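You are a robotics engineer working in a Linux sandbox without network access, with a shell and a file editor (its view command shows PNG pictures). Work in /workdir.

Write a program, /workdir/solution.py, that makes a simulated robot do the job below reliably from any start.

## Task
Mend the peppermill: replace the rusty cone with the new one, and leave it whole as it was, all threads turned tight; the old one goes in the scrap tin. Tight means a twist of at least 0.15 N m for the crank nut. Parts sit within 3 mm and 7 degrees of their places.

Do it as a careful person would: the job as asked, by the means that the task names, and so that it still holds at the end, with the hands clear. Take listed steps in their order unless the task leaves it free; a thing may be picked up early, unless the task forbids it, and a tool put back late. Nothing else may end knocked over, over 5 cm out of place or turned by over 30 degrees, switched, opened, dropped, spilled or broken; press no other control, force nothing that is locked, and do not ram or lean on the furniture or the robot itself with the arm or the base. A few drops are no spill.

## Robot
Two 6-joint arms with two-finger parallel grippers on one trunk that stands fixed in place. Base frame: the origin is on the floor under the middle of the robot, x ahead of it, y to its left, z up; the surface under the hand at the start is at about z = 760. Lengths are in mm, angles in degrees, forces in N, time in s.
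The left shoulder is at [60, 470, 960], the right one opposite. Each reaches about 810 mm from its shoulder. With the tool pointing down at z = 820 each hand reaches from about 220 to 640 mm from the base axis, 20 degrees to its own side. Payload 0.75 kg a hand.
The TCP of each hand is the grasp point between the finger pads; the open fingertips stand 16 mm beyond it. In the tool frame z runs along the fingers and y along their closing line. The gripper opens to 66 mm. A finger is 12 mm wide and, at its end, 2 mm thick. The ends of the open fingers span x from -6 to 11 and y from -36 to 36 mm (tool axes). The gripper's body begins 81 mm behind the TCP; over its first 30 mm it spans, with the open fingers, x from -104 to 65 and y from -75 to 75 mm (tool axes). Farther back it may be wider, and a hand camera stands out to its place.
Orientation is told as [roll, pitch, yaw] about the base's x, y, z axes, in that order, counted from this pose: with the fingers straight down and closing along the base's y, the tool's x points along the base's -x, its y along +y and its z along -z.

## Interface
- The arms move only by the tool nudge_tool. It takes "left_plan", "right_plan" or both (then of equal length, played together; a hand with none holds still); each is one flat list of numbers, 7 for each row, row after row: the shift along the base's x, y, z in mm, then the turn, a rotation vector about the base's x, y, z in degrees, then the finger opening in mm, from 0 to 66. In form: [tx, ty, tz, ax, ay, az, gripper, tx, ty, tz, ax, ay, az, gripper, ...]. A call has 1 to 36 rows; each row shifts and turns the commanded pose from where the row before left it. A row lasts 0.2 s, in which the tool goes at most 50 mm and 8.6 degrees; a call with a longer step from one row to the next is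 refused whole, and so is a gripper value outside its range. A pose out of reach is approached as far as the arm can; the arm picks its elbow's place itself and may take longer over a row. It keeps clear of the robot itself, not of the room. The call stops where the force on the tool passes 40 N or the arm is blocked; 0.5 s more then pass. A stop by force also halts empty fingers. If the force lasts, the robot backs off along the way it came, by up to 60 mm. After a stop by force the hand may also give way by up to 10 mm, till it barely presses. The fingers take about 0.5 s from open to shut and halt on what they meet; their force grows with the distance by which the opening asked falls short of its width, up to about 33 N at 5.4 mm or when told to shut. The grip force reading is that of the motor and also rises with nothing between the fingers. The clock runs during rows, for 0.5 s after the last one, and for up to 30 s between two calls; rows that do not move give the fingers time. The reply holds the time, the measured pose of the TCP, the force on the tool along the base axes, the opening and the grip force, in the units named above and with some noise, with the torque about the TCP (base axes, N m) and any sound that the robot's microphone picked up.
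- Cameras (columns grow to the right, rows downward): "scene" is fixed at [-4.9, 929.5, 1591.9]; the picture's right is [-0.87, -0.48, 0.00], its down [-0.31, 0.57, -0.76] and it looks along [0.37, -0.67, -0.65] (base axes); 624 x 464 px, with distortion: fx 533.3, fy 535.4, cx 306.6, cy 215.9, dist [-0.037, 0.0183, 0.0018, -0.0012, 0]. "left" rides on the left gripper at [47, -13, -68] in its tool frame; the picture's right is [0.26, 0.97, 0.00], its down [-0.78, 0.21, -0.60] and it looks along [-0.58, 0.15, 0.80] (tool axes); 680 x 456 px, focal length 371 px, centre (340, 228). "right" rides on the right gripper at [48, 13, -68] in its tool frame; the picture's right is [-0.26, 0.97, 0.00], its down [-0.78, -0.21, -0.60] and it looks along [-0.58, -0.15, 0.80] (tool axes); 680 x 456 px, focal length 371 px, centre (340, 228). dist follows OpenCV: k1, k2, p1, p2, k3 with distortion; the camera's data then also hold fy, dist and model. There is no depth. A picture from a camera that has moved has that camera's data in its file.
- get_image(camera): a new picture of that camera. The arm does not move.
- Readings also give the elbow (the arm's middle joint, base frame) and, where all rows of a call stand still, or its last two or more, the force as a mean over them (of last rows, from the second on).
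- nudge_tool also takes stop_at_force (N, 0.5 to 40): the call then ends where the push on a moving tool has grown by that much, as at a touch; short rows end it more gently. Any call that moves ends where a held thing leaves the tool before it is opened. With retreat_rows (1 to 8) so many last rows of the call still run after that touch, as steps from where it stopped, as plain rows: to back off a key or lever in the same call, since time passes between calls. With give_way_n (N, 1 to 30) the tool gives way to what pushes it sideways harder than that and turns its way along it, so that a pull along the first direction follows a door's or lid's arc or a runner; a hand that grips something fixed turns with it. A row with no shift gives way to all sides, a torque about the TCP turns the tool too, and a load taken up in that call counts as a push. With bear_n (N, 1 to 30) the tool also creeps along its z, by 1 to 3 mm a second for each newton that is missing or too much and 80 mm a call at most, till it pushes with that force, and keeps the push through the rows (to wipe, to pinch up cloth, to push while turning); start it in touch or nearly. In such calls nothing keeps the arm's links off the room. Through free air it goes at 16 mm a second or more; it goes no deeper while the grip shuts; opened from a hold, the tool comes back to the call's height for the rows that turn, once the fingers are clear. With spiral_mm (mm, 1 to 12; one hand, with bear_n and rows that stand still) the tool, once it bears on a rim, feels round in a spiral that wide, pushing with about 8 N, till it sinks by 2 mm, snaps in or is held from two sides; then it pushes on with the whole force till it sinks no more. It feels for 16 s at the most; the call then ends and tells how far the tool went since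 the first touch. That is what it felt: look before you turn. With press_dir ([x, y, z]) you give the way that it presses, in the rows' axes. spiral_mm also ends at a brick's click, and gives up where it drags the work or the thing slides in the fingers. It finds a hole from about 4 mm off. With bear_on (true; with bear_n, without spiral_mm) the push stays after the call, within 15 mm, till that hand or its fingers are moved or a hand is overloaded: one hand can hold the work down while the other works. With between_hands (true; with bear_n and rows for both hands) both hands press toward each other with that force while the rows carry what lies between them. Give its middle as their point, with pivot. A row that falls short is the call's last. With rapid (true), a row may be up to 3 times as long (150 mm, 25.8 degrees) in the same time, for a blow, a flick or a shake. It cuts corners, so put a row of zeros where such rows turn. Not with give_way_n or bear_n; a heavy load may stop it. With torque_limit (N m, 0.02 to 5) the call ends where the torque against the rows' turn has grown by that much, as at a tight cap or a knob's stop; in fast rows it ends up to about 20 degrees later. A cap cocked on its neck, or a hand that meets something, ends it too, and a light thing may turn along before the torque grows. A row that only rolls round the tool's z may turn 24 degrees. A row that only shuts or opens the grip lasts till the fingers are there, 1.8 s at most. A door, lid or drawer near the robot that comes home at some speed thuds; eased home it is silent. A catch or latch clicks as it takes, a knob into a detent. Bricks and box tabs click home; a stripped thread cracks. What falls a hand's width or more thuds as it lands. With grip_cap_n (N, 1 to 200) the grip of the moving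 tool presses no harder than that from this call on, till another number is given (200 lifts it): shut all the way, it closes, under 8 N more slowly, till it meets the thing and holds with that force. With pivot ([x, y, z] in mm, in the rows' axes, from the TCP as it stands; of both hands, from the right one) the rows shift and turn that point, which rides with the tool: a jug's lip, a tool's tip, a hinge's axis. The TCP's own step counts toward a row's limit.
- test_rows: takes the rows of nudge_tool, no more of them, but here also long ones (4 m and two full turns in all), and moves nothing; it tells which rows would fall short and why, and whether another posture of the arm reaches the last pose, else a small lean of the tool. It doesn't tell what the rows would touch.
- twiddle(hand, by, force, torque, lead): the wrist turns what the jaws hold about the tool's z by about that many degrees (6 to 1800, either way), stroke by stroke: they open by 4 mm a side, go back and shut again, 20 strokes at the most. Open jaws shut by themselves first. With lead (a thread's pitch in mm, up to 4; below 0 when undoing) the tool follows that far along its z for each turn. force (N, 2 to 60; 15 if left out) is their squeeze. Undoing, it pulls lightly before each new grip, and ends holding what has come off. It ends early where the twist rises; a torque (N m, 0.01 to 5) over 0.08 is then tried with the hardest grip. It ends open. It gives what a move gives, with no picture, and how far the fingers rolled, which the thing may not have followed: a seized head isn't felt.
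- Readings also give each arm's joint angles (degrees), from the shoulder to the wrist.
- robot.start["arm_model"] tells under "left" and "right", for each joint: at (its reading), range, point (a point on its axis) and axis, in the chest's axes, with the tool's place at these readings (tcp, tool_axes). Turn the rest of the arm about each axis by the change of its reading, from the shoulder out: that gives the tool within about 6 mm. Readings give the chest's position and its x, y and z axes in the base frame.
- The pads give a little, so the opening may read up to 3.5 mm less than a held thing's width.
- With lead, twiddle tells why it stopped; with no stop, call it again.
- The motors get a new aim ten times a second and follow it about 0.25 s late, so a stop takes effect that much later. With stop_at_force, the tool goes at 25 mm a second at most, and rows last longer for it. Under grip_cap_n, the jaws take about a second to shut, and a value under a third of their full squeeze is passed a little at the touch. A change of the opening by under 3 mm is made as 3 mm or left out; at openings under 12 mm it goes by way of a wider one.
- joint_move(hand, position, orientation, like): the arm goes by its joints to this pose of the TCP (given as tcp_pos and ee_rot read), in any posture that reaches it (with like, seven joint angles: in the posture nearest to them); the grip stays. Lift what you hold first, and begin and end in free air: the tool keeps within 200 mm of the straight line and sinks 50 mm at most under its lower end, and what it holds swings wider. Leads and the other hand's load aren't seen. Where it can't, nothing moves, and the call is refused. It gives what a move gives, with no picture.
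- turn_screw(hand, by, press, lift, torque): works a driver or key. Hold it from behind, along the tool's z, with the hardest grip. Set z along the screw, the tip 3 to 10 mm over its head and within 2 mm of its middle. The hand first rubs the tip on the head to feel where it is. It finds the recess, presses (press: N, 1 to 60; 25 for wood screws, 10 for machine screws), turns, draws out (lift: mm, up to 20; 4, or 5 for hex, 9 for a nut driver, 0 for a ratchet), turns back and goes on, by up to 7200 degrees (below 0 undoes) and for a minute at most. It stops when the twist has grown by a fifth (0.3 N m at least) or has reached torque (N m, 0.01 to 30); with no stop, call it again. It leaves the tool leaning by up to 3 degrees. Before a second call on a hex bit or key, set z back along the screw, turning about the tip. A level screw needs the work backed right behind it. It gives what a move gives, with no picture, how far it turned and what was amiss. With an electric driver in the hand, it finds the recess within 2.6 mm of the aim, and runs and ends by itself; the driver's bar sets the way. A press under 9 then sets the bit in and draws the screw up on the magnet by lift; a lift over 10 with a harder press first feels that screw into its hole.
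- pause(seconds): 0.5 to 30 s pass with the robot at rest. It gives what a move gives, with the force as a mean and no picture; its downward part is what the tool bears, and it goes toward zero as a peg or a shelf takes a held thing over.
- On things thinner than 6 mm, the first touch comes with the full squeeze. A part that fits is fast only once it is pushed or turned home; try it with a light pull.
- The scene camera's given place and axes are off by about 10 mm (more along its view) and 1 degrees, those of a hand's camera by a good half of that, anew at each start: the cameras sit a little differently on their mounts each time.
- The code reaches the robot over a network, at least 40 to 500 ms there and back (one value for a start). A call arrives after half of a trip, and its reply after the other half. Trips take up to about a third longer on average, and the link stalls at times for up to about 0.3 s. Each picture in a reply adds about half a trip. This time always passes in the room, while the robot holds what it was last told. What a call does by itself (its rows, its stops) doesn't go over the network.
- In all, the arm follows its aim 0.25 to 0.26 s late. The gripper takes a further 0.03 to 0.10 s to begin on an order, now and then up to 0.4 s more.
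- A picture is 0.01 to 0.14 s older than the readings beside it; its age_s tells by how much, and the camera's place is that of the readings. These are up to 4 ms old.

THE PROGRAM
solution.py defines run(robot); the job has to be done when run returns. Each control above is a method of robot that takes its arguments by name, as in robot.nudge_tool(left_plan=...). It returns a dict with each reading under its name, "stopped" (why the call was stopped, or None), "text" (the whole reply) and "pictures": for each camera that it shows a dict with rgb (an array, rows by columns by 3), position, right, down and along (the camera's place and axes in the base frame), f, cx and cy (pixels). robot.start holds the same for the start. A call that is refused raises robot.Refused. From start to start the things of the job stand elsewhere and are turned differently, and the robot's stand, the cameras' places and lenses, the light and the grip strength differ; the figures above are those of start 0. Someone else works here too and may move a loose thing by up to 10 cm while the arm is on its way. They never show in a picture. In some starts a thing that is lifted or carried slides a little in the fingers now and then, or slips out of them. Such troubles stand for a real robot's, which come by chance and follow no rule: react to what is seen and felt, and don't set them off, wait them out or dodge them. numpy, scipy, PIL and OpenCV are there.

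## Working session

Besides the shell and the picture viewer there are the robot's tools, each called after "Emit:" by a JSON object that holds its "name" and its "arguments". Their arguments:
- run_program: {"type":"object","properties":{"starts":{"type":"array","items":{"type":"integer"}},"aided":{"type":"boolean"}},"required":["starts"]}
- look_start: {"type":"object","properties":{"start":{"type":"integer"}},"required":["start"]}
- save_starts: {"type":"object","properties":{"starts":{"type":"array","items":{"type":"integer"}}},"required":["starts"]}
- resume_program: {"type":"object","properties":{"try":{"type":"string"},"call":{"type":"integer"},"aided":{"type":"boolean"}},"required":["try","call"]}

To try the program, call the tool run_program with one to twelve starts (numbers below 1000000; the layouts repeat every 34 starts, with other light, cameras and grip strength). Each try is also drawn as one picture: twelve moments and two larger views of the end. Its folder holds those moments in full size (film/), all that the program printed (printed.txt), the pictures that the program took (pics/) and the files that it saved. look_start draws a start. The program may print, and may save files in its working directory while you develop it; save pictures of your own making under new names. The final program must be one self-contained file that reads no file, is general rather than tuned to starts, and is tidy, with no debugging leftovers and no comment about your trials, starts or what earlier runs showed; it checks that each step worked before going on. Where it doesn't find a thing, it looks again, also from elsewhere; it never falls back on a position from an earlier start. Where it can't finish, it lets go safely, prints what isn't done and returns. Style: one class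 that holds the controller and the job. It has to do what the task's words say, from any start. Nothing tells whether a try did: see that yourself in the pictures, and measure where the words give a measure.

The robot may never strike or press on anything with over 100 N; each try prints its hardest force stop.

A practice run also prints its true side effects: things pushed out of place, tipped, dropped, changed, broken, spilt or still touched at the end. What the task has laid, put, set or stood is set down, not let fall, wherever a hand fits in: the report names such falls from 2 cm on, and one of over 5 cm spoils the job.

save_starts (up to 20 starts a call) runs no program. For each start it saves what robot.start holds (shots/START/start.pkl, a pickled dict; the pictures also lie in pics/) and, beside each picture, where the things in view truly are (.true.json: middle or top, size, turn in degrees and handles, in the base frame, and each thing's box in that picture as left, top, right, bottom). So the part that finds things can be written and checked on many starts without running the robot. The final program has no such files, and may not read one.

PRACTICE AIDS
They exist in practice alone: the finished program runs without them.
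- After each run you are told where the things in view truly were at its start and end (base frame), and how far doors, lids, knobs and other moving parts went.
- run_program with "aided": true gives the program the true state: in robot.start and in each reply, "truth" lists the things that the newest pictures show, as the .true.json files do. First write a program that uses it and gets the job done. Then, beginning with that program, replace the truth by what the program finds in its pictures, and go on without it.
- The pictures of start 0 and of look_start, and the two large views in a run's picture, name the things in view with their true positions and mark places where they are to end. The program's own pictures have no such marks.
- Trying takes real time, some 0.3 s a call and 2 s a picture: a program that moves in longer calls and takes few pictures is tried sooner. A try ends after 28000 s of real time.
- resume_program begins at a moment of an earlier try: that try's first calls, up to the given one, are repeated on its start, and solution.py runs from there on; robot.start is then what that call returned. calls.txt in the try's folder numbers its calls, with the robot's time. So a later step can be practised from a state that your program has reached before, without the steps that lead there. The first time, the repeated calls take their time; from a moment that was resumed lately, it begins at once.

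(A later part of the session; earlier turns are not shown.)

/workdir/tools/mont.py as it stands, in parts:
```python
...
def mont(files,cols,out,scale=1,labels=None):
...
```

```bash
cd /workdir; cat runs/047_start177/printed.txt | head -40; grep -n "" runs/047_start177/log.txt | sed -n '1,400p' | awk 'NR>=1' | grep -n -E "trouble|nut" | cut -c1-220 | head -90
```

```text
Setback: the nut is not on its seat.
Setback: the hand cannot get at the nut.
Setback: the hand cannot get at the nut.
Setback: the hand cannot get at the nut.
Setback: the hand cannot get at the nut.
Setback: the hand cannot get at the nut.
Setback: the hand cannot get at the nut.
Setback: the hand cannot get at the nut.
Setback: the hand cannot get at the nut.
Setback: the hand cannot get at the nut.
Setback: the hand cannot get at the nut.
Setback: the hand cannot get at the nut.
Setback: the hand cannot get at the nut.
Setback: the hand cannot get at the nut.
Setback: the hand cannot get at the nut.
Setback: the hand cannot get at the nut.
Setback: the hand cannot get at the nut.
Setback: the hand cannot get at the nut.
Setback: the hand cannot get at the nut.
Setback: the hand cannot get at the nut.
Setback: the hand cannot get at the nut.
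Not done: the nut is not in its place; the nut is not tightened.
1:1:== saved 38 {'old cone': 0.0, 'hopper': 0.0, 'lid': 0.0, 'crank': 0.0, 'nut': 0.0} 00:26:11
3:3:== saved 50 {'old cone': 0.0, 'hopper': 0.0, 'lid': 0.0, 'crank': 0.0, 'nut': 0.0} 00:26:55
6:6:#59 shaft nut 0.63 [ 0.2 -0.1 -0.3  0.3 -0.2 -0. ]
7:7:#63 nut  -0.27 err [ 0.2 -0.4  1.4  0.1 -0.6 -0.2] F [-2.6, 1.8, 0.3] gap 21.8
10:10:#69 shaft nut 0.55 [ 0.1 -0.2 -0.3  0.   0.3 -0. ]
11:11:#78 nut  -0.31 err [ 0.   0.1  0.4  0.3 -0.4 -0. ] F [1.3, -1.2, 1.3] gap 21.5
14:14:#84 shaft nut 0.55 [ 0.  -0.  -0.3  0.6 -0.  -0. ]
15:15:#87 nut  -0.30 err [ 0.4  0.   1.2  0.4 -0.4 -0. ] F [-1.3, 2.1, 0.5] gap 22.9
17:17:#93 shaft nut 0.54 [ 0.  -0.1  0.6  0.9  0.  -0. ]
18:18:#97 nut  0.60 err [ 0.7 -0.  -0.8  0.5 -0.5 -0. ] F [1.5, -1.8, 0.3] gap 22.9
20:20:#103 shaft nut 0.55 [-0.  -0.1  1.1  1.3 -0.  -0. ]
21:21:#112 nut  1.13 err [ 0.2  0.1 -1.   0.2 -0.5  0.1] F [1.4, -1.3, -0.5] gap 22.6
23:23:#118 shaft nut 0.55 [-0.1 -0.1  1.8  0.8  0.  -0. ]
24:24:#126 nut  1.79 err [-1.  -0.1  0.8  0.3 -0.1 -0.2] F [0.2, -0.9, 0.0] gap 22.6
26:26:#132 shaft nut 0.49 [ 0.  -0.1  2.7 -0.1  0.   0. ]
27:27:#138 nut  2.67 err [-0.3  0.2 -0.6  0.1 -0.1 -0.1] F [3.0, -2.6, -0.5] gap 22.3
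29:29:#144 shaft nut 0.51 [ 0.1 -0.1  3.4  0.1 -0.2  0. ]
30:30:#148 nut  3.44 err [ 0.2  0.4  0.6  0.2 -0.4 -0.3] F [2.1, -1.7, 0.4] gap 21.5
32:32:#154 shaft nut 0.58 [ 0.  -0.2  4.   0.8  0.1 -0. ]
33:33:#157 nut  4.02 err [-0.2 -0.   0.8  0.3 -0.3 -0.3] F [3.5, -3.9, 2.0] gap 21.5
35:35:#163 shaft nut 0.51 [ 0.1 -0.4  4.7  0.7  0.   0. ]
36:36:#168 nut  4.69 err [ 0.6  0.2 -1.1  0.2 -0.4 -0.2] F [1.6, -2.0, -0.7] gap 21.2
38:38:#174 shaft nut 0.54 [ 0.1 -0.6  5.2  0.1 -0.   0. ]
39:39:#179 nut  5.22 err [ 0.2  0.   0.4  0.3 -0.2 -0.2] F [-0.5, 1.0, -0.5] gap 21.5
41:41:#185 shaft nut 0.48 [ 0.2 -0.5  5.3  0.3  0.1  0. ]
42:42:#192 nut  5.33 err [ 0.3  0.4  0.7  0.2 -0.2  0. ] F [0.7, -1.2, 0.4] gap 21.5
43:43:== saved 199 {'old cone': 0.0, 'hopper': 0.0, 'lid': 0.0, 'crank': 0.0, 'nut': 6.0} 00:33:34
45:45:#207 closed nut 0.00 err [-0.2 -0.1 -1.3  0.   0.1  0. ] F [4.8, -5.4, 2.4] gap 21.2
47:47:#211 grip nut 0.67 [-0.1 -0.5 -0.5  0.2  1.1  0.1]
48:48:#213 grip nut 0.61 [ 0.5  0.1 -0.6  0.2 -0.4  0.1]
49:49:#216 down nut 0.00 err [ 0.1 -1.  -0.9 -0.   0.1  0. ] F [-1.0, 1.3, 7.1] gap 21.2
137:137:#467 examine nut 0.64 [308.3 225.6 758.6] yaw -12 tilt 1
138:138:#470 hover nut 0.57 [308.4 226.7 758.1] yaw -12 tilt 0
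139:139:#475 closed nut 0.00 err [-1.1  0.8 -0.8  0.6  0.3 -0.2] F [-1.3, 1.3, -0.2] gap 21.2
140:140:#477 grip nut 0.64 [  1.3  -0.4   7.7  -2.5 -26.3   2.1]
141:141:#479 grip nut 0.59 [-0.   0.   0.7 -0.1  0.1  0.1]
143:143:#480 aimed nut 0.00 err [ 0.2 -0.3 -0.  -0.4  0.1  0.2] F [4.2, -4.6, 1.4] gap 21.2
144:144:#482 lowered nut 15.57 err [-0.1  0.3 15.6 -0.7 -0.1  0.1] F [4.2, -3.6, 17.5] gap 21.2
145:145:#484 grip nut 0.65 [ 0.1  0.2 -0.2  0.7 -0.1  0.1]
147:147:#489 aimed nut 0.00 err [-0.5  0.   0.1  0.   0.1  0. ] F [13.8, -12.3, 1.0] gap 21.2
148:148:#490 lowered nut 15.82 err [-0.4  0.4 15.8 -0.3 -0.1 -0.3] F [7.8, -6.4, 12.4] gap 21.2
149:149:#492 grip nut 0.64 [ 0.1  0.1  0.1  0.7 -0.5  0.3]
151:151:#493 aimed nut 0.00 err [-0.3  0.1  0.2  0.2  0.   0. ] F [-2.0, 0.0, 0.2] gap 21.2
152:152:#495 lowered nut 15.95 err [-0.7 -0.3 15.9 -0.5 -0.3 -0.2] F [5.3, -3.0, 16.4] gap 21.2
153:153:#497 grip nut 0.60 [-0.1 -0.1  0.3 -0.1 -0.2 -0.2]
155:155:#505 aimed nut 0.00 err [ 0.7  0.2  0.9 -0.1 -0.2 -0.1] F [5.9, -4.0, -0.8] gap 21.2
156:156:#507 lowered nut 16.10 err [ 0.6  1.  16.1 -0.6 -0.6 -0.1] F [8.0, -4.3, 17.7] gap 21.2
157:157:#509 grip nut 0.65 [-0.   0.  -0.1  0.1  0.2  0.1]
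159:159:#513 aimed nut 0.00 err [-0.1  0.3  1.5 -0.3  0.1  0.2] F [2.1, -2.3, -1.6] gap 21.2
160:160:#515 lowered nut 15.76 err [-0.1  0.5 15.8 -0.9 -0.4  0.1] F [7.8, -5.9, 14.8] gap 21.2
161:161:#517 grip nut 0.67 [ 0.1 -0.2 -0.1 -0.4  0.2  0.1]
163:163:#519 aimed nut 0.00 err [-0.2  0.3  0.4 -0.1  0.3 -0. ] F [-9.9, 8.0, -1.5] gap 21.2
164:164:#522 lowered nut 13.79 err [-0.6  0.3 13.8 -0.7 -0.4  0. ] F [4.2, -2.5, 16.7] gap 21.2
165:165:#524 grip nut 0.55 [ 0.4 -0.2 -0.9 -1.   0.2 -0.5]
167:167:#532 aimed nut 0.00 err [-0.7 -1.5 -0.3  0.  -0.2 -0.5] F [-4.4, 3.5, -2.4] gap 21.2
168:168:#534 lowered nut 10.61 err [-0.8 -1.8 10.6 -0.5 -0.4  0. ] F [9.1, -7.6, 12.8] gap 21.8
169:169:#536 grip nut 0.45 [ 1.1 -0.  -0.1  0.  -0.3 -0.1]
171:171:#543 aimed nut 0.00 err [ 0.7  0.  -1.3 -0.2  0.2  0.4] F [-0.7, 0.2, -3.6] gap 21.2
172:172:#546 lowered nut 11.97 err [ 1.1 -0.2 12.  -0.7 -0.7  0.3] F [7.0, -5.1, 15.6] gap 21.2
173:173:#548 grip nut 0.44 [-0.4 -0.1  0.1 -1.   0.6 -0.2]
175:175:#556 aimed nut 0.00 err [-0.6  1.   1.6  0.1  0.2  0. ] F [-5.3, 4.2, -0.8] gap 21.2
176:176:#558 lowered nut 11.25 err [ 0.5  0.6 11.2 -0.6 -0.4  0.4] F [9.1, -6.6, 14.3] gap 21.8
177:177:#560 grip nut 0.61 [ 0.   0.6 -7.5  0.1  0.7  1.2]
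179:179:#563 aimed nut 0.00 err [ 0.2 -0.4  0.7 -0.4  0.2 -0.1] F [-2.0, 0.8, -1.7] gap 21.2
180:180:#566 lowered nut 10.36 err [ 1.3 -1.  10.4 -1.1 -0.6  0.1] F [0.8, -0.1, 10.0] gap 21.2
181:181:#571 shaft nut 0.16 [ 0.   0.1 -1.1 -0.2 -0.1 -0. ]
183:183:#571 TROUBLE the nut is not on its seat
186:186:#577 shaft nut 0.10 [ 0.  -0.   4.2  0.  -0.1  0. ]
189:189:#582 examine nut 0.34 [402.8  96.2 845.6] yaw 124 tilt 91
190:190:#592 examine nut 0.58 [497.7  99.1 774.1] yaw 71 tilt 123
191:191:#597 examine nut 0.59 [497.7  99.1 774. ] yaw 70 tilt 121
192:192:#597 TROUBLE the hand cannot get at the nut
196:196:#606 examine nut 0.52 [497.5  99.3 773.6] yaw 70 tilt 121
197:197:#611 examine nut 0.57 [498.   98.9 774.1] yaw 71 tilt 124
198:198:#611 TROUBLE the hand cannot get at the nut
202:202:#620 examine nut 0.56 [498.   99.2 773.9] yaw 71 tilt 124
203:203:#625 examine nut 0.55 [497.2  99.  774.3] yaw 70 tilt 122
204:204:#625 TROUBLE the hand cannot get at the nut
208:208:#634 examine nut 0.55 [497.9  99.1 773.7] yaw 70 tilt 122
209:209:#639 examine nut 0.54 [498.   98.8 774. ] yaw 71 tilt 125
210:210:#639 TROUBLE the hand cannot get at the nut
214:214:#648 examine nut 0.53 [497.8  99.3 773.6] yaw 69 tilt 122
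215:215:#653 examine nut 0.60 [497.7  98.8 773.7] yaw 69 tilt 122
216:216:#653 TROUBLE the hand cannot get at the nut
220:220:#662 examine nut 0.49 [497.4  99.1 774.2] yaw 69 tilt 123
221:221:#667 examine nut 0.64 [497.7  99.  774.1] yaw 70 tilt 122
222:222:#667 TROUBLE the hand cannot get at the nut
226:226:#676 examine nut 0.57 [497.8  99.  773.9] yaw 70 tilt 122
227:227:#681 examine nut 0.62 [497.8  99.  773.8] yaw 69 tilt 122
228:228:#681 TROUBLE the hand cannot get at the nut
```

View /workdir/runs/047_start177/film.png

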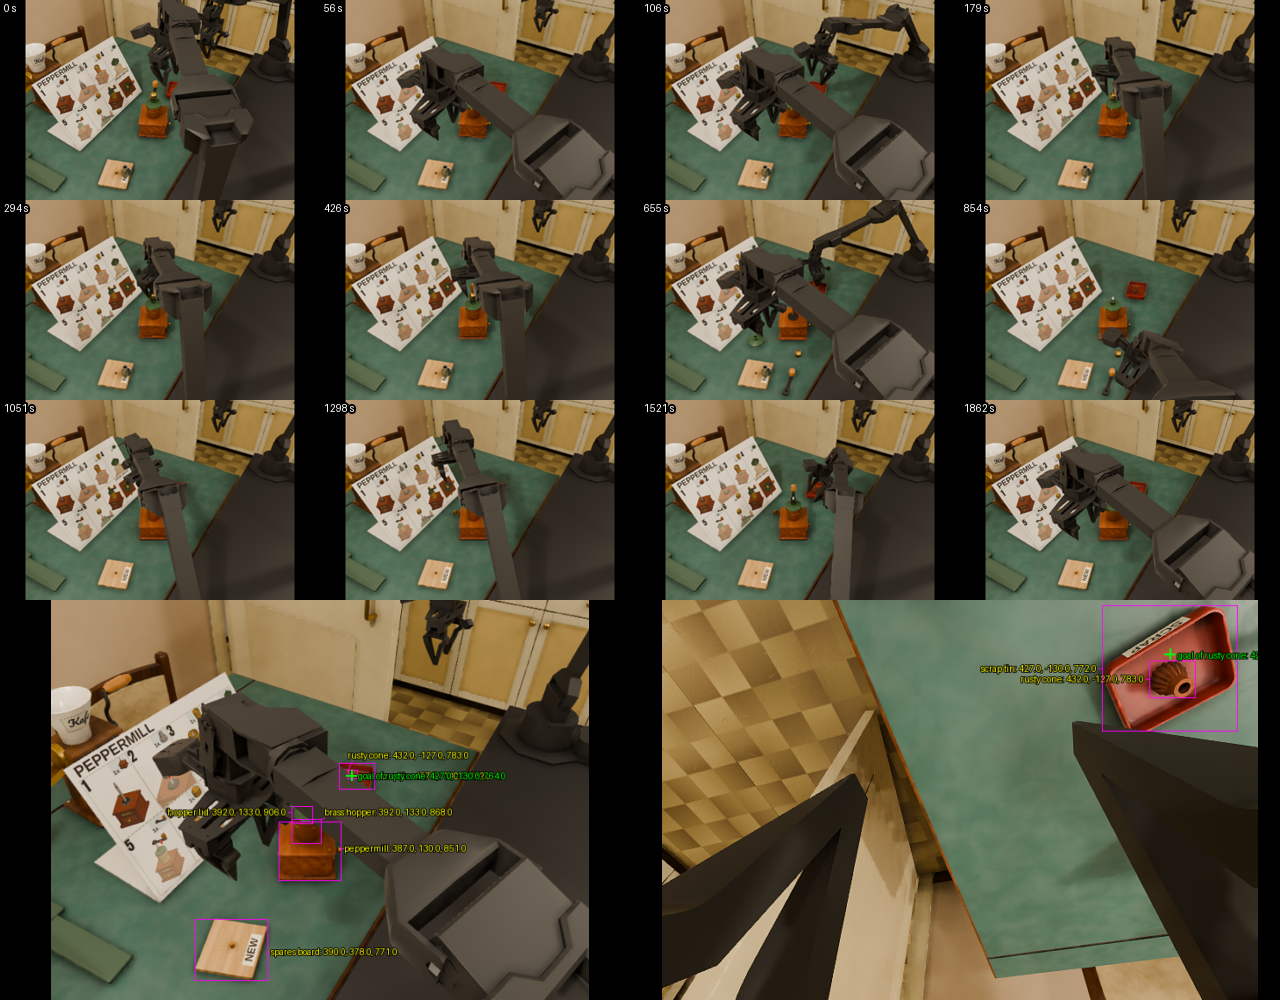

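```bash
cd /workdir; cat tools/mont.py; sed -n 125,186p runs/047_start177/log.txt | cut -c1-200; cat src/c_models.py
```

```text
import cv2,sys,numpy as np
def mont(files,cols,out,scale=1,labels=None):
    ims=[cv2.imread(f) if isinstance(f,str) else f for f in files]
    ims=[cv2.resize(i,None,fx=scale,fy=scale,interpolation=cv2.INTER_AREA if scale<1 else cv2.INTER_CUBIC) for i in ims]
    h=max(i.shape[0] for i in ims);w=max(i.shape[1] for i in ims)
    rows=(len(ims)+cols-1)//cols
    M=np.zeros((rows*h,cols*w,3),np.uint8)
    for k,i in enumerate(ims):
        r,c=divmod(k,cols);M[r*h:r*h+i.shape[0],c*w:c*w+i.shape[1]]=i
        l=labels[k] if labels else (files[k][-28:] if isinstance(files[k],str) else str(k))
        cv2.putText(M,str(l),(c*w+4,r*h+14),0,0.45,(0,0,0),3);cv2.putText(M,str(l),(c*w+4,r*h+14),0,0.45,(0,255,255),1)
    cv2.imwrite(out,M)
if __name__=='__main__':
    mont(sys.argv[4:],int(sys.argv[2]),sys.argv[1],float(sys.argv[3]))
#438 examine crank 0.53 [266.7 373.1 758.8] yaw -76 tilt 1
#441 hover crank 0.50 [266.3 373.3 758.8] yaw -76 tilt 0
#449 closed crank 0.00 err [ 0.1  0.4 -0.7  0.3 -0.1  0. ] F [2.6, -2.2, -0.3] gap 19.4
#451 grip crank 0.46 [ 0.4 -0.9 -1.5 -1.2  0.2 -0.4]
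#453 grip crank 0.51 [ 0.3 -0.2 -0.7  0.4 -0.7  0.1]
#453 mill  0.58 [-1.1  0.2 -0.3  0.   0.4  0.2]
#454 aimed crank 0.00 err [-0.3 -0.4 -1.1  0.1 -0.2  0. ] F [-1.2, 0.0, 1.6] gap 19.4
#457 lowered crank 0.00 err [-0.1 -0.9 -1.3 -0.1 -0.1  0.1] F [0.8, -0.5, 2.6] gap 19.4
#462 shaft crank 0.49 [-0.2 -0.4  0.1  6.6  4.3  0.1]
#462 mill  0.47 [-1.  -0.2  0.2 -0.1  0.3 -0.2]
#462 shaft crank 0.48 [-0.2 -0.5  0.1  6.5  4.3  0.3]
== saved 462 {'new cone': 0.0, 'hopper': 0.0, 'lid': 0.0, 'crank': 0.0} 00:43:14
#467 examine nut 0.64 [308.3 225.6 758.6] yaw -12 tilt 1
#470 hover nut 0.57 [308.4 226.7 758.1] yaw -12 tilt 0
#475 closed nut 0.00 err [-1.1  0.8 -0.8  0.6  0.3 -0.2] F [-1.3, 1.3, -0.2] gap 21.2
#477 grip nut 0.64 [  1.3  -0.4   7.7  -2.5 -26.3   2.1]
#479 grip nut 0.59 [-0.   0.   0.7 -0.1  0.1  0.1]
#479 mill  0.78 [-1.   0.4 -0.6  0.1  0.4  0.5]
#480 aimed nut 0.00 err [ 0.2 -0.3 -0.  -0.4  0.1  0.2] F [4.2, -4.6, 1.4] gap 21.2
#482 lowered nut 15.57 err [-0.1  0.3 15.6 -0.7 -0.1  0.1] F [4.2, -3.6, 17.5] gap 21.2
#484 grip nut 0.65 [ 0.1  0.2 -0.2  0.7 -0.1  0.1]
#484 mill  0.78 [-1.2  0.4 -0.4  0.1  0.4  0.1]
#489 aimed nut 0.00 err [-0.5  0.   0.1  0.   0.1  0. ] F [13.8, -12.3, 1.0] gap 21.2
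#490 lowered nut 15.82 err [-0.4  0.4 15.8 -0.3 -0.1 -0.3] F [7.8, -6.4, 12.4] gap 21.2
#492 grip nut 0.64 [ 0.1  0.1  0.1  0.7 -0.5  0.3]
#492 mill  0.77 [-1.6  0.2  0.1  0.1  0.4  0. ]
#493 aimed nut 0.00 err [-0.3  0.1  0.2  0.2  0.   0. ] F [-2.0, 0.0, 0.2] gap 21.2
#495 lowered nut 15.95 err [-0.7 -0.3 15.9 -0.5 -0.3 -0.2] F [5.3, -3.0, 16.4] gap 21.2
#497 grip nut 0.60 [-0.1 -0.1  0.3 -0.1 -0.2 -0.2]
#497 mill  0.77 [-1.2  0.1 -0.   0.1  0.4 -0.1]
#505 aimed nut 0.00 err [ 0.7  0.2  0.9 -0.1 -0.2 -0.1] F [5.9, -4.0, -0.8] gap 21.2
#507 lowered nut 16.10 err [ 0.6  1.  16.1 -0.6 -0.6 -0.1] F [8.0, -4.3, 17.7] gap 21.2
#509 grip nut 0.65 [-0.   0.  -0.1  0.1  0.2  0.1]
#509 mill  0.77 [-1.1  0.2 -0.2 -0.   0.4 -0. ]
#513 aimed nut 0.00 err [-0.1  0.3  1.5 -0.3  0.1  0.2] F [2.1, -2.3, -1.6] gap 21.2
#515 lowered nut 15.76 err [-0.1  0.5 15.8 -0.9 -0.4  0.1] F [7.8, -5.9, 14.8] gap 21.2
#517 grip nut 0.67 [ 0.1 -0.2 -0.1 -0.4  0.2  0.1]
#517 mill  0.78 [-1.6  1.   0.4 -0.   0.1  0. ]
#519 aimed nut 0.00 err [-0.2  0.3  0.4 -0.1  0.3 -0. ] F [-9.9, 8.0, -1.5] gap 21.2
#522 lowered nut 13.79 err [-0.6  0.3 13.8 -0.7 -0.4  0. ] F [4.2, -2.5, 16.7] gap 21.2
#524 grip nut 0.55 [ 0.4 -0.2 -0.9 -1.   0.2 -0.5]
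#524 mill  0.78 [-0.1 -0.4 -0.4  0.2  0.3  0. ]
#532 aimed nut 0.00 err [-0.7 -1.5 -0.3  0.  -0.2 -0.5] F [-4.4, 3.5, -2.4] gap 21.2
#534 lowered nut 10.61 err [-0.8 -1.8 10.6 -0.5 -0.4  0. ] F [9.1, -7.6, 12.8] gap 21.8
#536 grip nut 0.45 [ 1.1 -0.  -0.1  0.  -0.3 -0.1]
#536 mill  0.80 [-1.   1.2 -0.4  0.2  0.2 -0. ]
#543 aimed nut 0.00 err [ 0.7  0.  -1.3 -0.2  0.2  0.4] F [-0.7, 0.2, -3.6] gap 21.2
#546 lowered nut 11.97 err [ 1.1 -0.2 12.  -0.7 -0.7  0.3] F [7.0, -5.1, 15.6] gap 21.2
#548 grip nut 0.44 [-0.4 -0.1  0.1 -1.   0.6 -0.2]
#548 mill  0.77 [ 0.2 -1.6  0.3  0.2  0.2 -0.1]
#556 aimed nut 0.00 err [-0.6  1.   1.6  0.1  0.2  0. ] F [-5.3, 4.2, -0.8] gap 21.2
#558 lowered nut 11.25 err [ 0.5  0.6 11.2 -0.6 -0.4  0.4] F [9.1, -6.6, 14.3] gap 21.8
#560 grip nut 0.61 [ 0.   0.6 -7.5  0.1  0.7  1.2]
#560 mill  0.80 [-2.3  1.7 -0.   0.2  0.1  0.1]
#563 aimed nut 0.00 err [ 0.2 -0.4  0.7 -0.4  0.2 -0.1] F [-2.0, 0.8, -1.7] gap 21.2
#566 lowered nut 10.36 err [ 1.3 -1.  10.4 -1.1 -0.6  0.1] F [0.8, -0.1, 10.0] gap 21.2
#571 shaft nut 0.16 [ 0.   0.1 -1.1 -0.2 -0.1 -0. ]
#571 mill  0.54 [ 0.6 -1.   1.3  0.   0.1 -0.3]
#571 TROUBLE the nut is not on its seat
== saved 571  00:47:49
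#575 mill  0.48 [-0.8  0.3  0.4  0.   0.1  0.1]
#577 shaft nut 0.10 [ 0.  -0.   4.2  0.  -0.1  0. ]
# The hand. Finger corners are in the tool's axes, y counted outward from the finger's inner face.

LEFT, RIGHT = "left", "right"
OTHER = {LEFT: RIGHT, RIGHT: LEFT}
OPEN = 66.0
PINCH = 10.0
MOUNT = {hand: pose((47.5, -12.5 * side, -67.9), rigid([[0.256 * side, 0.9667, 0], [-0.7757, 0.2053 * side, -0.5967],
                                                        [-0.5769, 0.1527 * side, 0.8025]]))
         for hand, side in ((LEFT, 1), (RIGHT, -1))}
FIELD = np.array([0.86, 0.56])
FINGER_EDGES = np.array([[[8.55, 0.1, 16], [-1.95, 0, 16]], [[9.3, 2.2, 11.7], [13.8, 14.4, -12.8]],
                         [[-3, 0.3, 13], [-14.95, 3.6, -20]]])
FINGER_HULL = np.array([[8.55, 0, 16], [-1.95, 0, 16], [19, 29, -42], [-28, 7, -56], [17, 3.6, -42],
                        [-26, 50, -50], [23, 40, -30]])
FINGER_SKIN = np.array([(3 + side * (6 + 0.25 * back), share * (2 + 0.45 * back), 16 - back)
                        for back in range(0, 96, 8) for side in (-1, 0, 1) for share in (0, 1)])
BODY_SKIN = np.array([*product((-27, 0, 27), np.linspace(-75, 75, 8), (-81, -112)),
                      *product((-104, -80, -55), (-28, 0, 28), (-88, -112, -135)),
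                      *product((40, 65), (-26, 0, 26), (-58, -85)),
                      *((*38 * heading(yaw)[:2], z) for yaw in range(0, 360, 45) for z in range(-230, -130, 30))])

# The arm: the distances from the TCP to the wrist and to the hand's middle, and the longest useful stretch from
# shoulder to wrist. For each joint: how far it sags for each millimetre that a degree of it lifts the hand, its
# friction play, which grows with the load, how much more it may stick at rest, the smallest step that is asked of
# it, and the step that is sure to free it.

WRIST = 200.0
HAND_MIDDLE = 130.0
STRETCH = 590.0
SOFTNESS = np.array([0, 0.125, 0.11, 0.5, 0.5, 0])
PLAY = np.array([0.3, 0, 0, 0.07, 0.17, 0.22])
GEAR_LOSS = 0.66
STICTION = np.array([0.1, 0, 0, 0.25, 0.25, 0.3])
LEAST_STEP = np.array([0.22, 0.2, 0.3, 0.08, 0.1, 0.3])
KICK = np.array([0, 0, 0, 0.45, 0.5, 0])

# The trunk, from the chest: a deck that carries the two arms' feet.

TRUNK = [block((-150, 178), (-620, 620), (-172, -122)),
         *(lathe([(95, -122), (75, 30)], 60, y, 12) for y in (-470, 470))]


def both_fingers(points, gap):
    return [points * [1, side, 1] + [0, side * gap / 2, 0] for side in (-1, 1)]


def finger_hulls(gap):
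    return [solid(points) for points in both_fingers(FINGER_HULL, gap)]


def hand_skin(gap):
    """Points on the hand, and the room that each of them needs."""
    points = np.vstack([*both_fingers(FINGER_SKIN, gap), BODY_SKIN])
    return points, np.minimum(0.15 * (16 - points[:, 2]), 10)


# The mill stands on its origin with x along the crank; each part has its origin under its own middle.

PLATE = [block((-54.4, 54.4), (-54.4, 54.4), (70, 76.8))]
BASE = [block((-56.8, 56.8), (-56.8, 56.8), (0, 7.5)), block((-49.8, 49.8), (-49.8, 49.8), (6.5, 71.5)), *PLATE,
        lathe([(21.5, 78), (21.5, 81.8), (19.5, 84)]), lathe([(5, 84), (5, 161)], facets=24),
        block((-3.5, 3.5), (-3.5, 3.5), (161, 169)), lathe([(2.9, 170), (2.9, 181.3), (1.8, 183)], facets=24)]
BASE += [ring(3, 78.5, x, y) for x in (-43, 43) for y in (-43, 43)]
PIN_TOP = 183
BOARD = [block((-50, 50), (-50, 50), (0, 10)), lathe([(4.5, 10), (4.5, 22)], facets=16)]
TIN = [solid([(x + 10 * np.cos(a), y + 10 * np.sin(a), z) for x in (-45, 45) for y in (-35, 35)
              for a in np.arange(16) * np.pi / 8 for z in (0, 25)])]
ENVELOPES = {"base": [block((-57, 57), (-57, 57), (0, 79)), block((-8, 8), (-69, 0), (0, 79)),
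                      lathe([(24, 0), (14, 190)], facets=12)],
             "hopper": [lathe([(32, 0), (32, 145), (14, 162)], facets=12)],
             "crank": [block((-15, 82), (-20, 20), (145, 197))]}

CONE = [lathe([(16.4, 0), (16.1, 11), (9.6, 24.4)]), lathe([(9.1, 24.4), (9.1, 38)]), ring(5.4, 38), ring(5.4, 38),
        ring(9.1, 38), wires([[r * heading(yaw) + (0, 0, z) for r, z in rib] for yaw in np.arange(16) * 22.5
                              for rib in (((16.9, 1), (16.5, 11)), ((16.5, 11), (10, 23.5)))])]
HOPPER = [lathe([(26.5, 0), (26.5, 39)]), lathe([(26.5, 37.3), (30.05, 41), (30.05, 60)]), ring(26.95, 60)]
BORE = [ring(21, 0), ring(25, 60)]
LID = [lathe([(31, 5.7), (31, 8.5), (10, 15.7)]), lathe([(10, 15.7), (10, 28)]), ring(5.5, 28),
       lathe([(26.5, 0), (26.5, 6)])]
CRANK = [block((-9.95, 9.95), (-9.95, 9.95), (0, 10)), block((9.9, 74.5), (-5.9, 5.9), (0.5, 4.6)),
         lathe([(6.4, 5.3), (10.75, 11.2), (10.75, 30.3), (6.1, 34.8)], 66), ring(5.5, 10, sides=4)]
NUT = [lathe([(11.75, 0), (11.75, 14.2), (7.8, 18.6), (2, 20.2)])]


def part(shape, seat, holds, steps, tilts, topple=28, sure=0.3, hand=LEFT):
    """seat is its height on the mill. holds are the x, z and width of the places where it can be pinched, the first
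    being the one for fitting it. On its way down the shaft it passes the steps. It can rest at the tilts, and rocks
    upright from a tilt up to topple. A fit that scores sure is believed. The hand brings it to its end."""
    return SimpleNamespace(shape=shape, seat=seat, holds=holds, steps=steps, tilts=tilts, topple=topple, sure=sure,
                           hand=hand, corners=np.unique(np.vstack([body.ends[:, 0] for body in shape]), axis=0))


NUT_WIDTH = 24
PARTS = {"nut": part(NUT, 170, [(0, 10.5, NUT_WIDTH)], (183,), (0, 90)),
         "crank": part(CRANK, 160, [(0, 8.5, 20), (66, 20, 21.5)], (183, 170), (0, 88, -88, 180), 20),
         "lid": part(LID, 132, [(0, 23.5, 20), (0, 4, 58)], (183, 170, 161, 138), (0, 137, 180), 55, 0.23),
         "hopper": part(HOPPER, 78, [(0, 48, 60), (0, 18, 53)], (122, 84), (0, 87, 180)),
         "old cone": part(CONE, 84, [(0, 31.5, 18), (0, 6, 33)], (), (0, 105), sure=0.2, hand=RIGHT),
         "new cone": part(CONE, 84, [(0, 31.5, 18), (0, 6, 33)], (183, 170, 161), (0, 27, 105), sure=0.2)}
DROOPS = [pose(rotation=turn([0, angle, 0])) for angle in (0, 5.5, 11)]
THREAD = 6.0
PITCH = 1.0
FACET = 45

# The table is charted in square cells. The things at its back are no higher than WALL.

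CELL = 4
WALL = 270
CELLS = np.stack(np.meshgrid(np.arange(100, 820, CELL), np.arange(-460, 820, CELL), indexing="ij"), -1)


def charted(chart, points):
    cells = np.clip(np.round((points[..., :2] - CELLS[0, 0]) / CELL).astype(int), 0, np.array(chart.shape) - 1)
    return chart[cells[..., 0], cells[..., 1]]


def middle(name, place):
    corners = carry(place, PARTS[name].corners)
    return (corners.min(0) + corners.max(0)) / 2


def resting(name, point, rotation):
    """The pose of a part that is turned so and rests on the level of this point, with its middle over it."""
    turned = pose(rotation=rotation)
    lowest = carry(turned, PARTS[name].corners)[:, 2].min()
    return pose(point - np.append(middle(name, turned)[:2], lowest), rotation)


def grasping(hold, yaw, lean):
    """The hand's pose, in the part's frame, as it pinches the part at a hold."""
    height = hold[1] + 4 * min(abs(np.sin(np.radians(lean))), 0.5)
    return pointing((hold[0], 0, height), yaw, lean) @ pose((0, 0, -PINCH))


def grasping_ends(name, yaw, side):
    """The hand's pose, in the part's frame, as it pinches the part by its two ends."""
    return upright((0, 0, PARTS[name].corners[:, 2].max() / 2), yaw) @ pose(rotation=turn([90 * side, 0, 0])) @ pose(
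        (0, 0, -PINCH - 3))


def girth(name, grasp):
    """How wide a part is where this grasp pinches it."""
    if abs(grasp[2, 1]) > 0.7:
        return PARTS[name].corners[:, 2].max()
    pinch = carry(grasp, (0, 0, PINCH))
    return min(PARTS[name].holds, key=lambda hold: norm(pinch - (hold[0], 0, hold[1])))[2]


def opening(width):
    return min(width + 16, OPEN)


def straddles(name, place, grasp):
    """Whether the open fingers come down past the part itself."""
    points = carry(place @ grasp, hand_skin(opening(girth(name, grasp)))[0])
    swept = np.vstack([points + (0, 0, height) for height in range(0, 36, 4)])
    return distances(carry(inv(place), swept), PARTS[name].shape).min() > 1
```

```bash
cd /workdir; cat src/d_job.py | sed -n 1,330p
```

```text
# Looking: the poses from which the table is surveyed, where a hand waits, the swings and leans for a close look,
# the score at which the fit of a large thing is believed, and how far a loose part may be from a guess.

SURVEY = {LEFT: [pointing((330, y, 1060), 0, -20) for y in (560, 360, 170, 30)],
          RIGHT: [pointing((340, y, 1060), 0, -20) for y in (-310, -180, -50)]}
ASIDE = {LEFT: pointing((320, 380, 1060), 0), RIGHT: pointing((320, -330, 1060), 0)}
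SIDES = [(-30, 0), (30, 14), *product((0, -60, 60, -90, 90, -125, 125), (0, -18, 14))]
SURE = 0.36
LOOSE = (10, 10, 6, 12, 12, 12)

# Handling: the parts from the bottom up, how far the hand may lean at the table and at the shaft, how much of its
# ease it may give up for a part that sits a little askew, and the offsets at which a part that is held up is tried.

STACK = ["new cone", "hopper", "lid", "crank", "nut"]
WRIST_TILT = 42
SHAFT_LEAN = 27
GRACE = 4
FEELERS = [np.zeros(3)] * 2 + [size * heading(yaw + 45 * size) for size in (1, 2) for yaw in (0, 180, 90, 270)]
PATIENCE = 20

# The nut is turned in strokes. Of the moment that is read, in N m, up to IDLE is the wrist's own friction; beyond
# that, TIGHT is the least that is accepted and FIRM is the aim.

STROKE = 270
IDLE = 0.16
TIGHT = 0.24
FIRM = 0.31


class Trouble(Exception):
    """A step did not work out; another attempt may."""


class Mender:
    """The controller of both arms and the job. The left hand works on the mill, the right one serves the tin."""

    def __init__(self, robot):
        self.robot = robot
        self.reply = robot.start
        self.arms = {hand: self.read_arm(hand) for hand in (LEFT, RIGHT)}
        self.trunk = placed(TRUNK, pose(self.reply["chest position"]))
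        self.table = 760.0
        self.mill = self.home = self.board = self.tin = None
        self.fitted = dict.fromkeys(["old cone", "hopper", "lid", "crank", "nut"], 0.0)
        self.places, self.misses, self.blocked = {}, [], []
        self.ready = self.scrapped = self.tight = False
        self.setbacks, self.borne = 0, 0.0
        self.handled = self.in_the_way = None
        self.busy = RIGHT
        self.room = np.zeros(CELLS.shape[:2])
        self.walls = np.zeros(CELLS.shape[:2])
        self.leeway = np.full(CELLS.shape[:2], np.inf)
        self.open = np.zeros(CELLS.shape[:2], bool)

    # The arms

    def read_arm(self, hand):
        model, chest = self.reply["arm_model"][hand], np.array(self.reply["chest position"])
        axes = np.array(model["axis"])[JOINTS]
        arm = SimpleNamespace(axes=axes / norm(axes, axis=1, keepdims=True),
                              points=np.array(model["point"])[JOINTS] + chest, rest=np.array(model["at"])[JOINTS],
                              limits=np.array(model["range"])[JOINTS].T,
                              tool=pose(chest + model["tcp"], rigid(model["tool_axes"])), offsets=np.zeros(6),
                              base=np.eye(4), doubt=4, bias=np.zeros(6), gap=OPEN, mount=MOUNT[hand],
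                              nod=np.eye(4), command=self.read_tool(hand), held=None, grip=None, width=0)
        arm.joints = solve_joints(arm, self.read_tool(hand), arm.rest)
        return arm

    def read_tool(self, hand):
        return told_pose(self.reply[hand + "_tcp_pos"], self.reply[hand + "_ee_rot"])

    def take_reply(self, reply):
        self.reply = reply
        for hand, arm in self.arms.items():
            arm.joints = solve_joints(arm, self.read_tool(hand), np.array(reply[hand + "_joint angles"])[JOINTS])

    def tool(self, hand, joints=None):
        """Where the hand truly is at these joint readings, by the calibration."""
        arm = self.arms[hand]
        return arm.base @ kinematics(arm, (arm.joints if joints is None else joints) + arm.offsets)[0]

    def joints_for(self, hand, target, near=None):
        arm = self.arms[hand]
        if near is None:
            radial = self.radial(hand, target[:3, 3])
            near = np.array([-radial, 15, 80, 0, 80, wrapped(bearing(target[:, 1]) - 90 - radial)])
        joints = solve_joints(arm, inv(arm.base) @ target, near + arm.offsets) - arm.offsets
        return np.append(joints[:5], wrapped(joints[5]))

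    def beside(self, hand, target, joints):
        """The joint angles for a pose that lie next to these, as far as the joints' ends allow."""
        end, (low, high) = self.joints_for(hand, self.drawn_in(hand, target), joints), self.arms[hand].limits
        return np.clip(joints + wrapped(end - joints), low + 4, high - 4)

    def radial(self, hand, point):
        return bearing(np.asarray(point)[:2] - self.arms[hand].points[1, :2])

    def outreach(self, hand, target):
        """The line from the shoulder to the wrist."""
        arm = self.arms[hand]
        return carry(target, (0, 0, -WRIST)) - carry(arm.base, arm.points[1])

    def drawn_in(self, hand, target):
        """The pose, brought toward the shoulder as far as the arm's length asks."""
        line = self.outreach(hand, target)
        excess = norm(line[:2]) - np.sqrt(max(STRETCH ** 2 - line[2] ** 2, 0))
        return pose(-heading(bearing(line)) * max(excess, 0)) @ target

    def reaches(self, hand, target, grace=0):
        """Whether the arm takes this pose with ease: off its joints' ends and off a straight elbow or wrist.

        It may come nearer to these by grace, in mm or degrees; below zero, it has to stay farther off."""
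        if norm(self.outreach(hand, target)) > STRETCH + 0.1 + grace:
            return False
        joints, (low, high) = self.joints_for(hand, target), self.arms[hand].limits
        return bool(norm(difference(self.tool(hand, joints), target)) < 0.1 and abs(joints[3]) < 80 + grace
                    and joints[4] > 20 - grace and np.minimum(joints - low, high - joints).min() > 10 - grace)

    def anchor(self, hand):
        """Commands the present pose outright, so that the command is known exactly."""
        arm = self.arms[hand]
        here = self.holding_command(hand)
        position = here[:3, 3].round(1).tolist()
        orientation = Rotation.from_matrix(here[:3, :3] @ DOWN).as_euler("xyz", degrees=True).round(1).tolist()
        try:
            self.take_reply(self.robot.joint_move(hand=hand, position=position, orientation=orientation))
            arm.command = told_pose(position, orientation)
        except self.robot.Refused:
            arm.command = self.read_tool(hand)

    def send(self, hand, commands, pace=8):
        """Sends commanded poses as rows, each turning by pace degrees at the most, rounded as the robot rounds."""
        arm, rows = self.arms[hand], []
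        for command in commands:
            step = difference(command, arm.command)
            for left in range(int(max(norm(step[:3]) / 48, norm(step[3:]) / pace)) + 1, 0, -1):
                row = difference(command, arm.command) / left
                row = np.append(row[:3].round(1), row[3:].round(2))
                rows.append(row.tolist() + [float(arm.gap)])
                arm.command = advanced(arm.command, row)
        for first in range(0, len(rows), 36):
            try:
                self.take_reply(self.robot.nudge_tool(**{hand + "_plan": sum(rows[first:first + 36], [])}))
                reason = self.reply["stopped"] or "a pose was out of reach" * ("out of reach" in self.reply["text"])
            except self.robot.Refused as refusal:
                reason = f"the move was refused: {refusal}"
            if reason:
                self.anchor(hand)
                raise Trouble(reason)

    def slack(self, hand, joints):
        """How far the command of each joint has to lead it to bear the arm's weight, and to overcome friction."""
        arm = self.arms[hand]
        tool, jacobian = kinematics(arm, joints)
        sag = SOFTNESS * (jacobian[2] - np.cross(np.radians(jacobian[3:].T), tool[:3, 2] * HAND_MIDDLE)[:, 2])
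        return sag + arm.bias, PLAY + GEAR_LOSS * np.abs(sag)

    def holding_command(self, hand):
        arm = self.arms[hand]
        return kinematics(arm, arm.joints + self.slack(hand, arm.joints)[0])[0]

    def follow(self, hand, path, touching=False):
        """Leads the joints along a path, each commanded past its friction on the side that it moves to."""
        arm = self.arms[hand]
        side, last, commands = np.zeros(6), arm.joints.copy(), []
        for index, joints in enumerate(path):
            way = path[min(index + 1, len(path) - 1)] - last
            moving = np.abs(way) > LEAST_STEP
            side[moving], last[moving] = np.sign(way)[moving], joints[moving]
            sag, play = self.slack(hand, joints)
            commands.append(kinematics(arm, joints + sag + side * play)[0])
        self.send(hand, commands + commands[-1:] * 2)
        if not touching:
            excess = solve_joints(arm, arm.command, arm.joints) - arm.joints - sag
            arm.bias = arm.bias + excess - np.clip(excess, -play - STICTION, play + STICTION)

    def relax(self, hand):
        """Lets the command ask for no more than staying here."""
        self.send(hand, [self.holding_command(hand)])

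    def line(self, hand, joints, end, stride):
        """Joint angles that lead the hand on a straight line from one posture to another, within the joints' ends."""
        unrolled, (low, high) = np.array([1, 1, 1, 1, 1, 0]), self.arms[hand].limits
        start, near = self.tool(hand, joints * unrolled), joints * unrolled
        step = difference(self.tool(hand, end * unrolled), start)
        turning = norm(step[3:]) + abs(end[5] - joints[5])
        count = int(max(norm(step[:3]) / stride, turning / 7.5)) + 1
        path = []
        for share in np.arange(1, count + 1) / count:
            near = self.joints_for(hand, advanced(start, step * share), near)
            path.append(near + (1 - unrolled) * (joints + (end - joints) * share))
        return list(np.clip(path, low + 4, high - 4))

    def move(self, hand, target, stride=8, touching=False):
        target = self.drawn_in(hand, target) if norm(self.outreach(hand, target)) > STRETCH + 8 else target
        self.follow(hand, self.line(hand, self.arms[hand].joints, self.joints_for(hand, target), stride), touching)

    def lift(self, hand, height):
        joints = self.arms[hand].joints
        self.follow(hand, self.line(hand, joints, self.beside(hand, raised(self.tool(hand), height), joints), 8))

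    def settle(self, hand, target, within=0.7, height=2.0):
        """Corrects the hand's pose. The wrist makes the steps that are too small for the big joints; where it would
        stick, it goes too far and comes back."""
        arm = self.arms[hand]
        weights = np.array([1, 1, within / height, 0.5, 0.5, 0.5])
        for attempt in range(8):
            error = difference(target, self.tool(hand))
            self.note("settle", hand, attempt, error)
            if norm(error[:2]) < within * (1 + attempt / 12) and abs(error[2]) < height and norm(error[3:]) < 1.3:
                break
            jacobian = kinematics(arm, arm.joints)[1]
            step = np.linalg.solve(jacobian, error)
            free = (np.abs(step) > LEAST_STEP) | (np.arange(6) > 2)
            step[:] = 0
            step[free] = np.linalg.lstsq(jacobian[:, free] * weights[:, None], error * weights, rcond=None)[0]
            step[np.abs(step) < LEAST_STEP] = 0
            goal = arm.joints + step * min(1, 4 / max(np.abs(step).max(), 4))
            kick = np.sign(step) * KICK * (np.abs(step) < KICK)
            self.follow(hand, [goal + kick, goal + kick, goal + kick, goal] if kick.any() else [goal])

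    def lower(self, hand, target, heights):
        """Goes down through these heights over a pose; gives the one at which something holds it up, or None."""
        for height in heights:
            for lead in (0, 2.5, 5):
                self.move(hand, raised(target, height - lead), stride=6, touching=True)
                reached = self.tool(hand)[2, 3] - target[2, 3]
                if reached < height + 2.5:
                    break
                if lead == 5 or self.reply[hand + "_ft_force"][2] > (9 if lead else 12):
                    return reached
        return None

    def roll(self, hand, angle, rise=0.0):
        """Turns the hand about its own axis, clockwise as seen from the wrist."""
        start, count = self.arms[hand].command, int(abs(angle) / 20) + 1
        self.send(hand, [shifted(start, np.array([0, 0, -rise, 0, 0, angle]) * (k + 1) / count)
                         for k in range(count)], pace=24)

    def set_gap(self, hand, gap):
        arm = self.arms[hand]
        arm.gap = gap
        self.send(hand, [arm.command] * 2)

    def holds(self, hand):
        arm = self.arms[hand]
        return arm.gap == 0 and abs(self.reply[hand + "_finger_gap"] + 1 - arm.width) < 3.5 + arm.width / 20

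    def pinch(self, hand, width):
        """Shuts the fingers; tells whether they hold something of this width."""
        self.relax(hand)
        self.set_gap(hand, 0)
        self.arms[hand].width = width
        return self.holds(hand)

    def release(self, hand):
        self.relax(hand)
        self.set_gap(hand, opening(max(self.arms[hand].width, self.reply[hand + "_finger_gap"])))
        self.arms[hand].held = None

    # Keeping clear of things

    def obstacles(self, spare=()):
        solids = self.trunk + [body for name, place in self.places.items() if name not in spare
                               for body in placed(PARTS[name].shape, place)]
        mill = [body for name, shape in ENVELOPES.items() for body in shape
                if name not in self.places and name != self.arms[LEFT].held]
        for name, shape, place in (("board", BOARD, self.board), ("tin", TIN, self.tin), ("mill", mill, self.mill)):
            solids += placed(shape, place) if place is not None and name not in spare else []
        return solids

    def headroom(self, points, solids, sheer=True):
        """How far each point is from the table, from these solids, and from the large things at the table's back.

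        These are taken to rise sheer, or else to lean away as the leaflet does."""
        height, wall = points[:, 2] - self.table, charted(self.walls, points)
        room = np.minimum(np.where(wall > 0, (height - wall) / 2, height), distances(points, solids))
        return np.minimum(room, np.maximum(charted(self.leeway, points), height - WALL)) if sheer else room

    def fits(self, hand, target, gap, solids, rise=40, sheer=True, care=1.0):
        """Whether the hand can come down to this pose from above, with that share of the usual room."""
        points, need = hand_skin(gap)
        poses = (target, raised(target, rise))
        return (all((self.headroom(carry(place, points), solids, sheer) >= care * need).all() for place in poses)
                and all(self.reaches(hand, place) for place in poses)
                and self.headroom(self.forearm(hand, target), solids, sheer).min() > 32)

    def forearm(self, hand, target):
        """Points on the forearm's axis, from the wrist toward the elbow."""
        arm = self.arms[hand]
        axis = kinematics(arm, self.joints_for(hand, target))[1][3:, 3]
        axis = axis * np.sign(arm.axes[3] @ (arm.points[2] - arm.points[4]))
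        return carry(target, (0, 0, -WRIST)) + np.arange(0, 250, 20)[:, None] * axis

    def clears(self, hand, place, solids, margin):
        """Whether the hand, and what it holds, has this much room to spare at a pose."""
        arm = self.arms[hand]
        points, need = hand_skin(max(arm.gap, self.reply[hand + "_finger_gap"]))
        if arm.held:
            load = carry(arm.grip, PARTS[arm.held].corners[::3])
            points, need = np.vstack([points, load]), np.append(need, np.zeros(len(load)))
        return (self.headroom(carry(place, points), solids) > need + margin).all()

    def travel(self, hand, target):
        """Goes up, across and down to a pose, at the lowest level at which the hand and its load pass over all.

        The other hand first makes way."""
        if self.busy != hand:
            self.travel(self.busy, ASIDE[self.busy])
        self.busy = hand
        arm, solids = self.arms[hand], self.obstacles()
        start, target = self.tool(hand), self.drawn_in(hand, target)
        lowest, end = max(start[2, 3], target[2, 3]), self.joints_for(hand, target)
        for level in np.arange(lowest, max(self.table + 350, lowest + 1), 15):
            up, over = (self.beside(hand, raised(place, level - place[2, 3]), joints)
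                        for place, joints in ((start, arm.joints), (target, end)))
            across = self.line(hand, up, over, 35)
            if all(self.clears(hand, self.tool(hand, joints), solids, 18) for joints in across[:-1]):
                break
        arm.bias = arm.bias / 2
        self.follow(hand, self.line(hand, arm.joints, up, 30) + across + self.line(hand, over, end, 20))

    # Seeing

    def look(self, hand):
        view = prepare(self.robot.get_image(camera=hand)["pictures"][hand], np.eye(4))
        view.hand, view.joints, view.gap = hand, self.arms[hand].joints, self.reply[hand + "_finger_gap"]
        return self.aimed(view)

    def aimed(self, view, without=()):
```

```bash
cd /workdir; cat src/dev.py; python3 - <<'E'
import sys; sys.path.insert(0,'tools')
from mont import mont
import cv2
R='runs/047_start177/'
fs=[R+'v%03d.png'%k for k in (470,477,479,484,524,536,548,560)]
ims=[cv2.imread(f) for f in fs]
print(ims[0].shape)
mont([i[60:400,140:540] for i in ims],4,'v/m.png',1.0,labels=fs)
E
```

```text
import pickle, time, base64
np.set_printoptions(suppress=True, precision=1, linewidth=200)
STATE = None
LOG = open('log.txt', 'w', buffering=1)
LOG2 = open('settle.txt', 'w', buffering=1)
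def log(*a): print(*a, file=LOG)
class Spy:
    def __init__(s, r): s.r = r; s.start = r.start; s.Refused = r.Refused; s.T = {}; s.n = 0; s.tr(r.start); s.calls = []
    def tr(s, r):
        for t in r.get('truth', []): s.T[t['name']] = t
    def __getattr__(s, k):
        def f(**a):
            r = getattr(s.r, k)(**a); s.n += 1; s.tr(r)
            s.calls.append((s.n, k, a, {x: y for x, y in r.items() if x != 'pictures'}))
            x = [t for t in r['text'].split('\n') if not t.startswith(('left_', 'right_', 'chest', 't:', 'left joints', 'right joints', 'taken'))]
            if x or r['stopped']: log('  #%d' % s.n, k, x)
            return r
        return f
class Dev(Mender):
    def look(s, hand, *a, **k):
        v = super().look(hand, *a, **k); v.name = 'v%03d' % s.robot.n; s.lastname = v.name
        cv2.imwrite(v.name + '.png', np.asarray(v.picture['rgb'])[:, :, ::-1])
        pickle.dump(dict(camera=v.camera, tool=s.tool(hand), joints=v.joints, gap=s.reply[hand + '_finger_gap'], mill=s.mill, table=s.table, truth=dict(s.robot.T), hand=hand, fitted=dict(s.fitted), mount=s.arms[hand].mount, grip=s.arms[hand].grip, held=s.arms[hand].held, places=dict(getattr(s, 'places', {}))), open(v.name + '.pkl', 'wb'))
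        return v
    def note(s, tag, name, score, place):
        if tag == 'settle': print('#%d' % s.robot.n, score, place.round(1), s.arms[name].bias.round(2).tolist(), file=LOG2); return
        if tag == 'trouble': log('#%d' % s.robot.n, 'TROUBLE', name); s.save(); return
        if tag in ('moments', 'press'): log('#%d' % s.robot.n, tag, '%.2f' % score, *[int(round(x * (100 if tag == 'moments' else 1))) for x in place]); return
        h = s.busy
        if tag in ('closed', 'down', 'aimed', 'lowered', 'nut'):
            log('#%d' % s.robot.n, tag, name, '%.2f' % score, 'err', difference(s.tool(h), place), 'F', s.reply[h + '_ft_force'], 'gap', s.reply[h + '_finger_gap'])
        elif tag == 'grip': log('#%d' % s.robot.n, tag, name, '%.2f' % score, difference(place, s.tool(h) @ s.arms[h].grip))
        elif tag in ('mill', 'shaft'): log('#%d' % s.robot.n, tag, name, '%.2f' % score, difference(place, raised(s.mill, PARTS[name].seat if name else 0)))
        else: log('#%d' % s.robot.n, tag, name, '%.2f' % score, place[:3, 3], 'yaw %.0f tilt %.0f' % (bearing(place[:, 0]), slant(place)))
    def scene(s):
        cv2.imwrite('s%03d.png' % (s.robot.n + 1), np.asarray(s.robot.get_image(camera='scene')['pictures']['scene']['rgb'])[:, :, ::-1])
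    def st(s, tag, hand='left', target=None):
        t = s.tool(hand); A = s.arms[hand]
        log('#%d' % s.robot.n, tag, 't', s.reply['t'], 'p', t[:3, 3] - (0 if s.mill is None else s.mill[:3, 3]), *(() if target is None else ('err', difference(t, target))), 'lag', solve_joints(A, A.command, A.joints) - A.joints, 'F', s.reply[hand + '_ft_force'], 'Mz', s.reply[hand + '_moment'][2], 'gap', s.reply[hand + '_finger_gap'])
    def truth(s, *names):
        log('     truth', *['%s %s y%d t%d;' % (n, np.array(t['centre']).astype(int), t['yaw'], t['tilt']) for n in names for t in [s.robot.T.get(n)] if t and 'yaw' in t and 'centre' in t])
    def save(s, tag=''):
        d = {k: v for k, v in s.__dict__.items() if k != 'robot' and not callable(v)}
        d['reply'] = {k: v for k, v in d['reply'].items() if k != 'pictures'}
        pickle.dump((d, s.robot.n, s.robot.T), open('state_%d.pkl' % s.robot.n, 'wb')); log('== saved', s.robot.n, tag, time.strftime('%H:%M:%S'))
    def next_step(s):
        s.save(str(s.fitted)); return super().next_step()
def run(robot):
    spy = Spy(robot)
    try:
        import signal
        def bell(*a): raise RuntimeError('WATCHDOG')
        signal.signal(signal.SIGALRM, bell); signal.alarm(5000)
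    except Exception as e: log('no alarm', e)
    if STATE:
        m = Dev.__new__(Dev); d, spy.n, T = pickle.loads(base64.b64decode(STATE)); m.__dict__.update(d); m.robot = spy; m.__dict__.setdefault('trunk', placed(TRUNK, pose((0, 0, 960)))); m.__dict__.setdefault('ready', True); m.__dict__.setdefault('home', m.mill[:3, 3]); spy.T = {**T, **spy.T}
    else: m = Dev(spy)
    try: exp(m, 'left')
    except Exception:
        import traceback; log(traceback.format_exc()[-900:]); print('EXC')
    finally: pickle.dump(m.robot.calls, open('calls.pkl', 'wb'))
(456, 680, 3)
```

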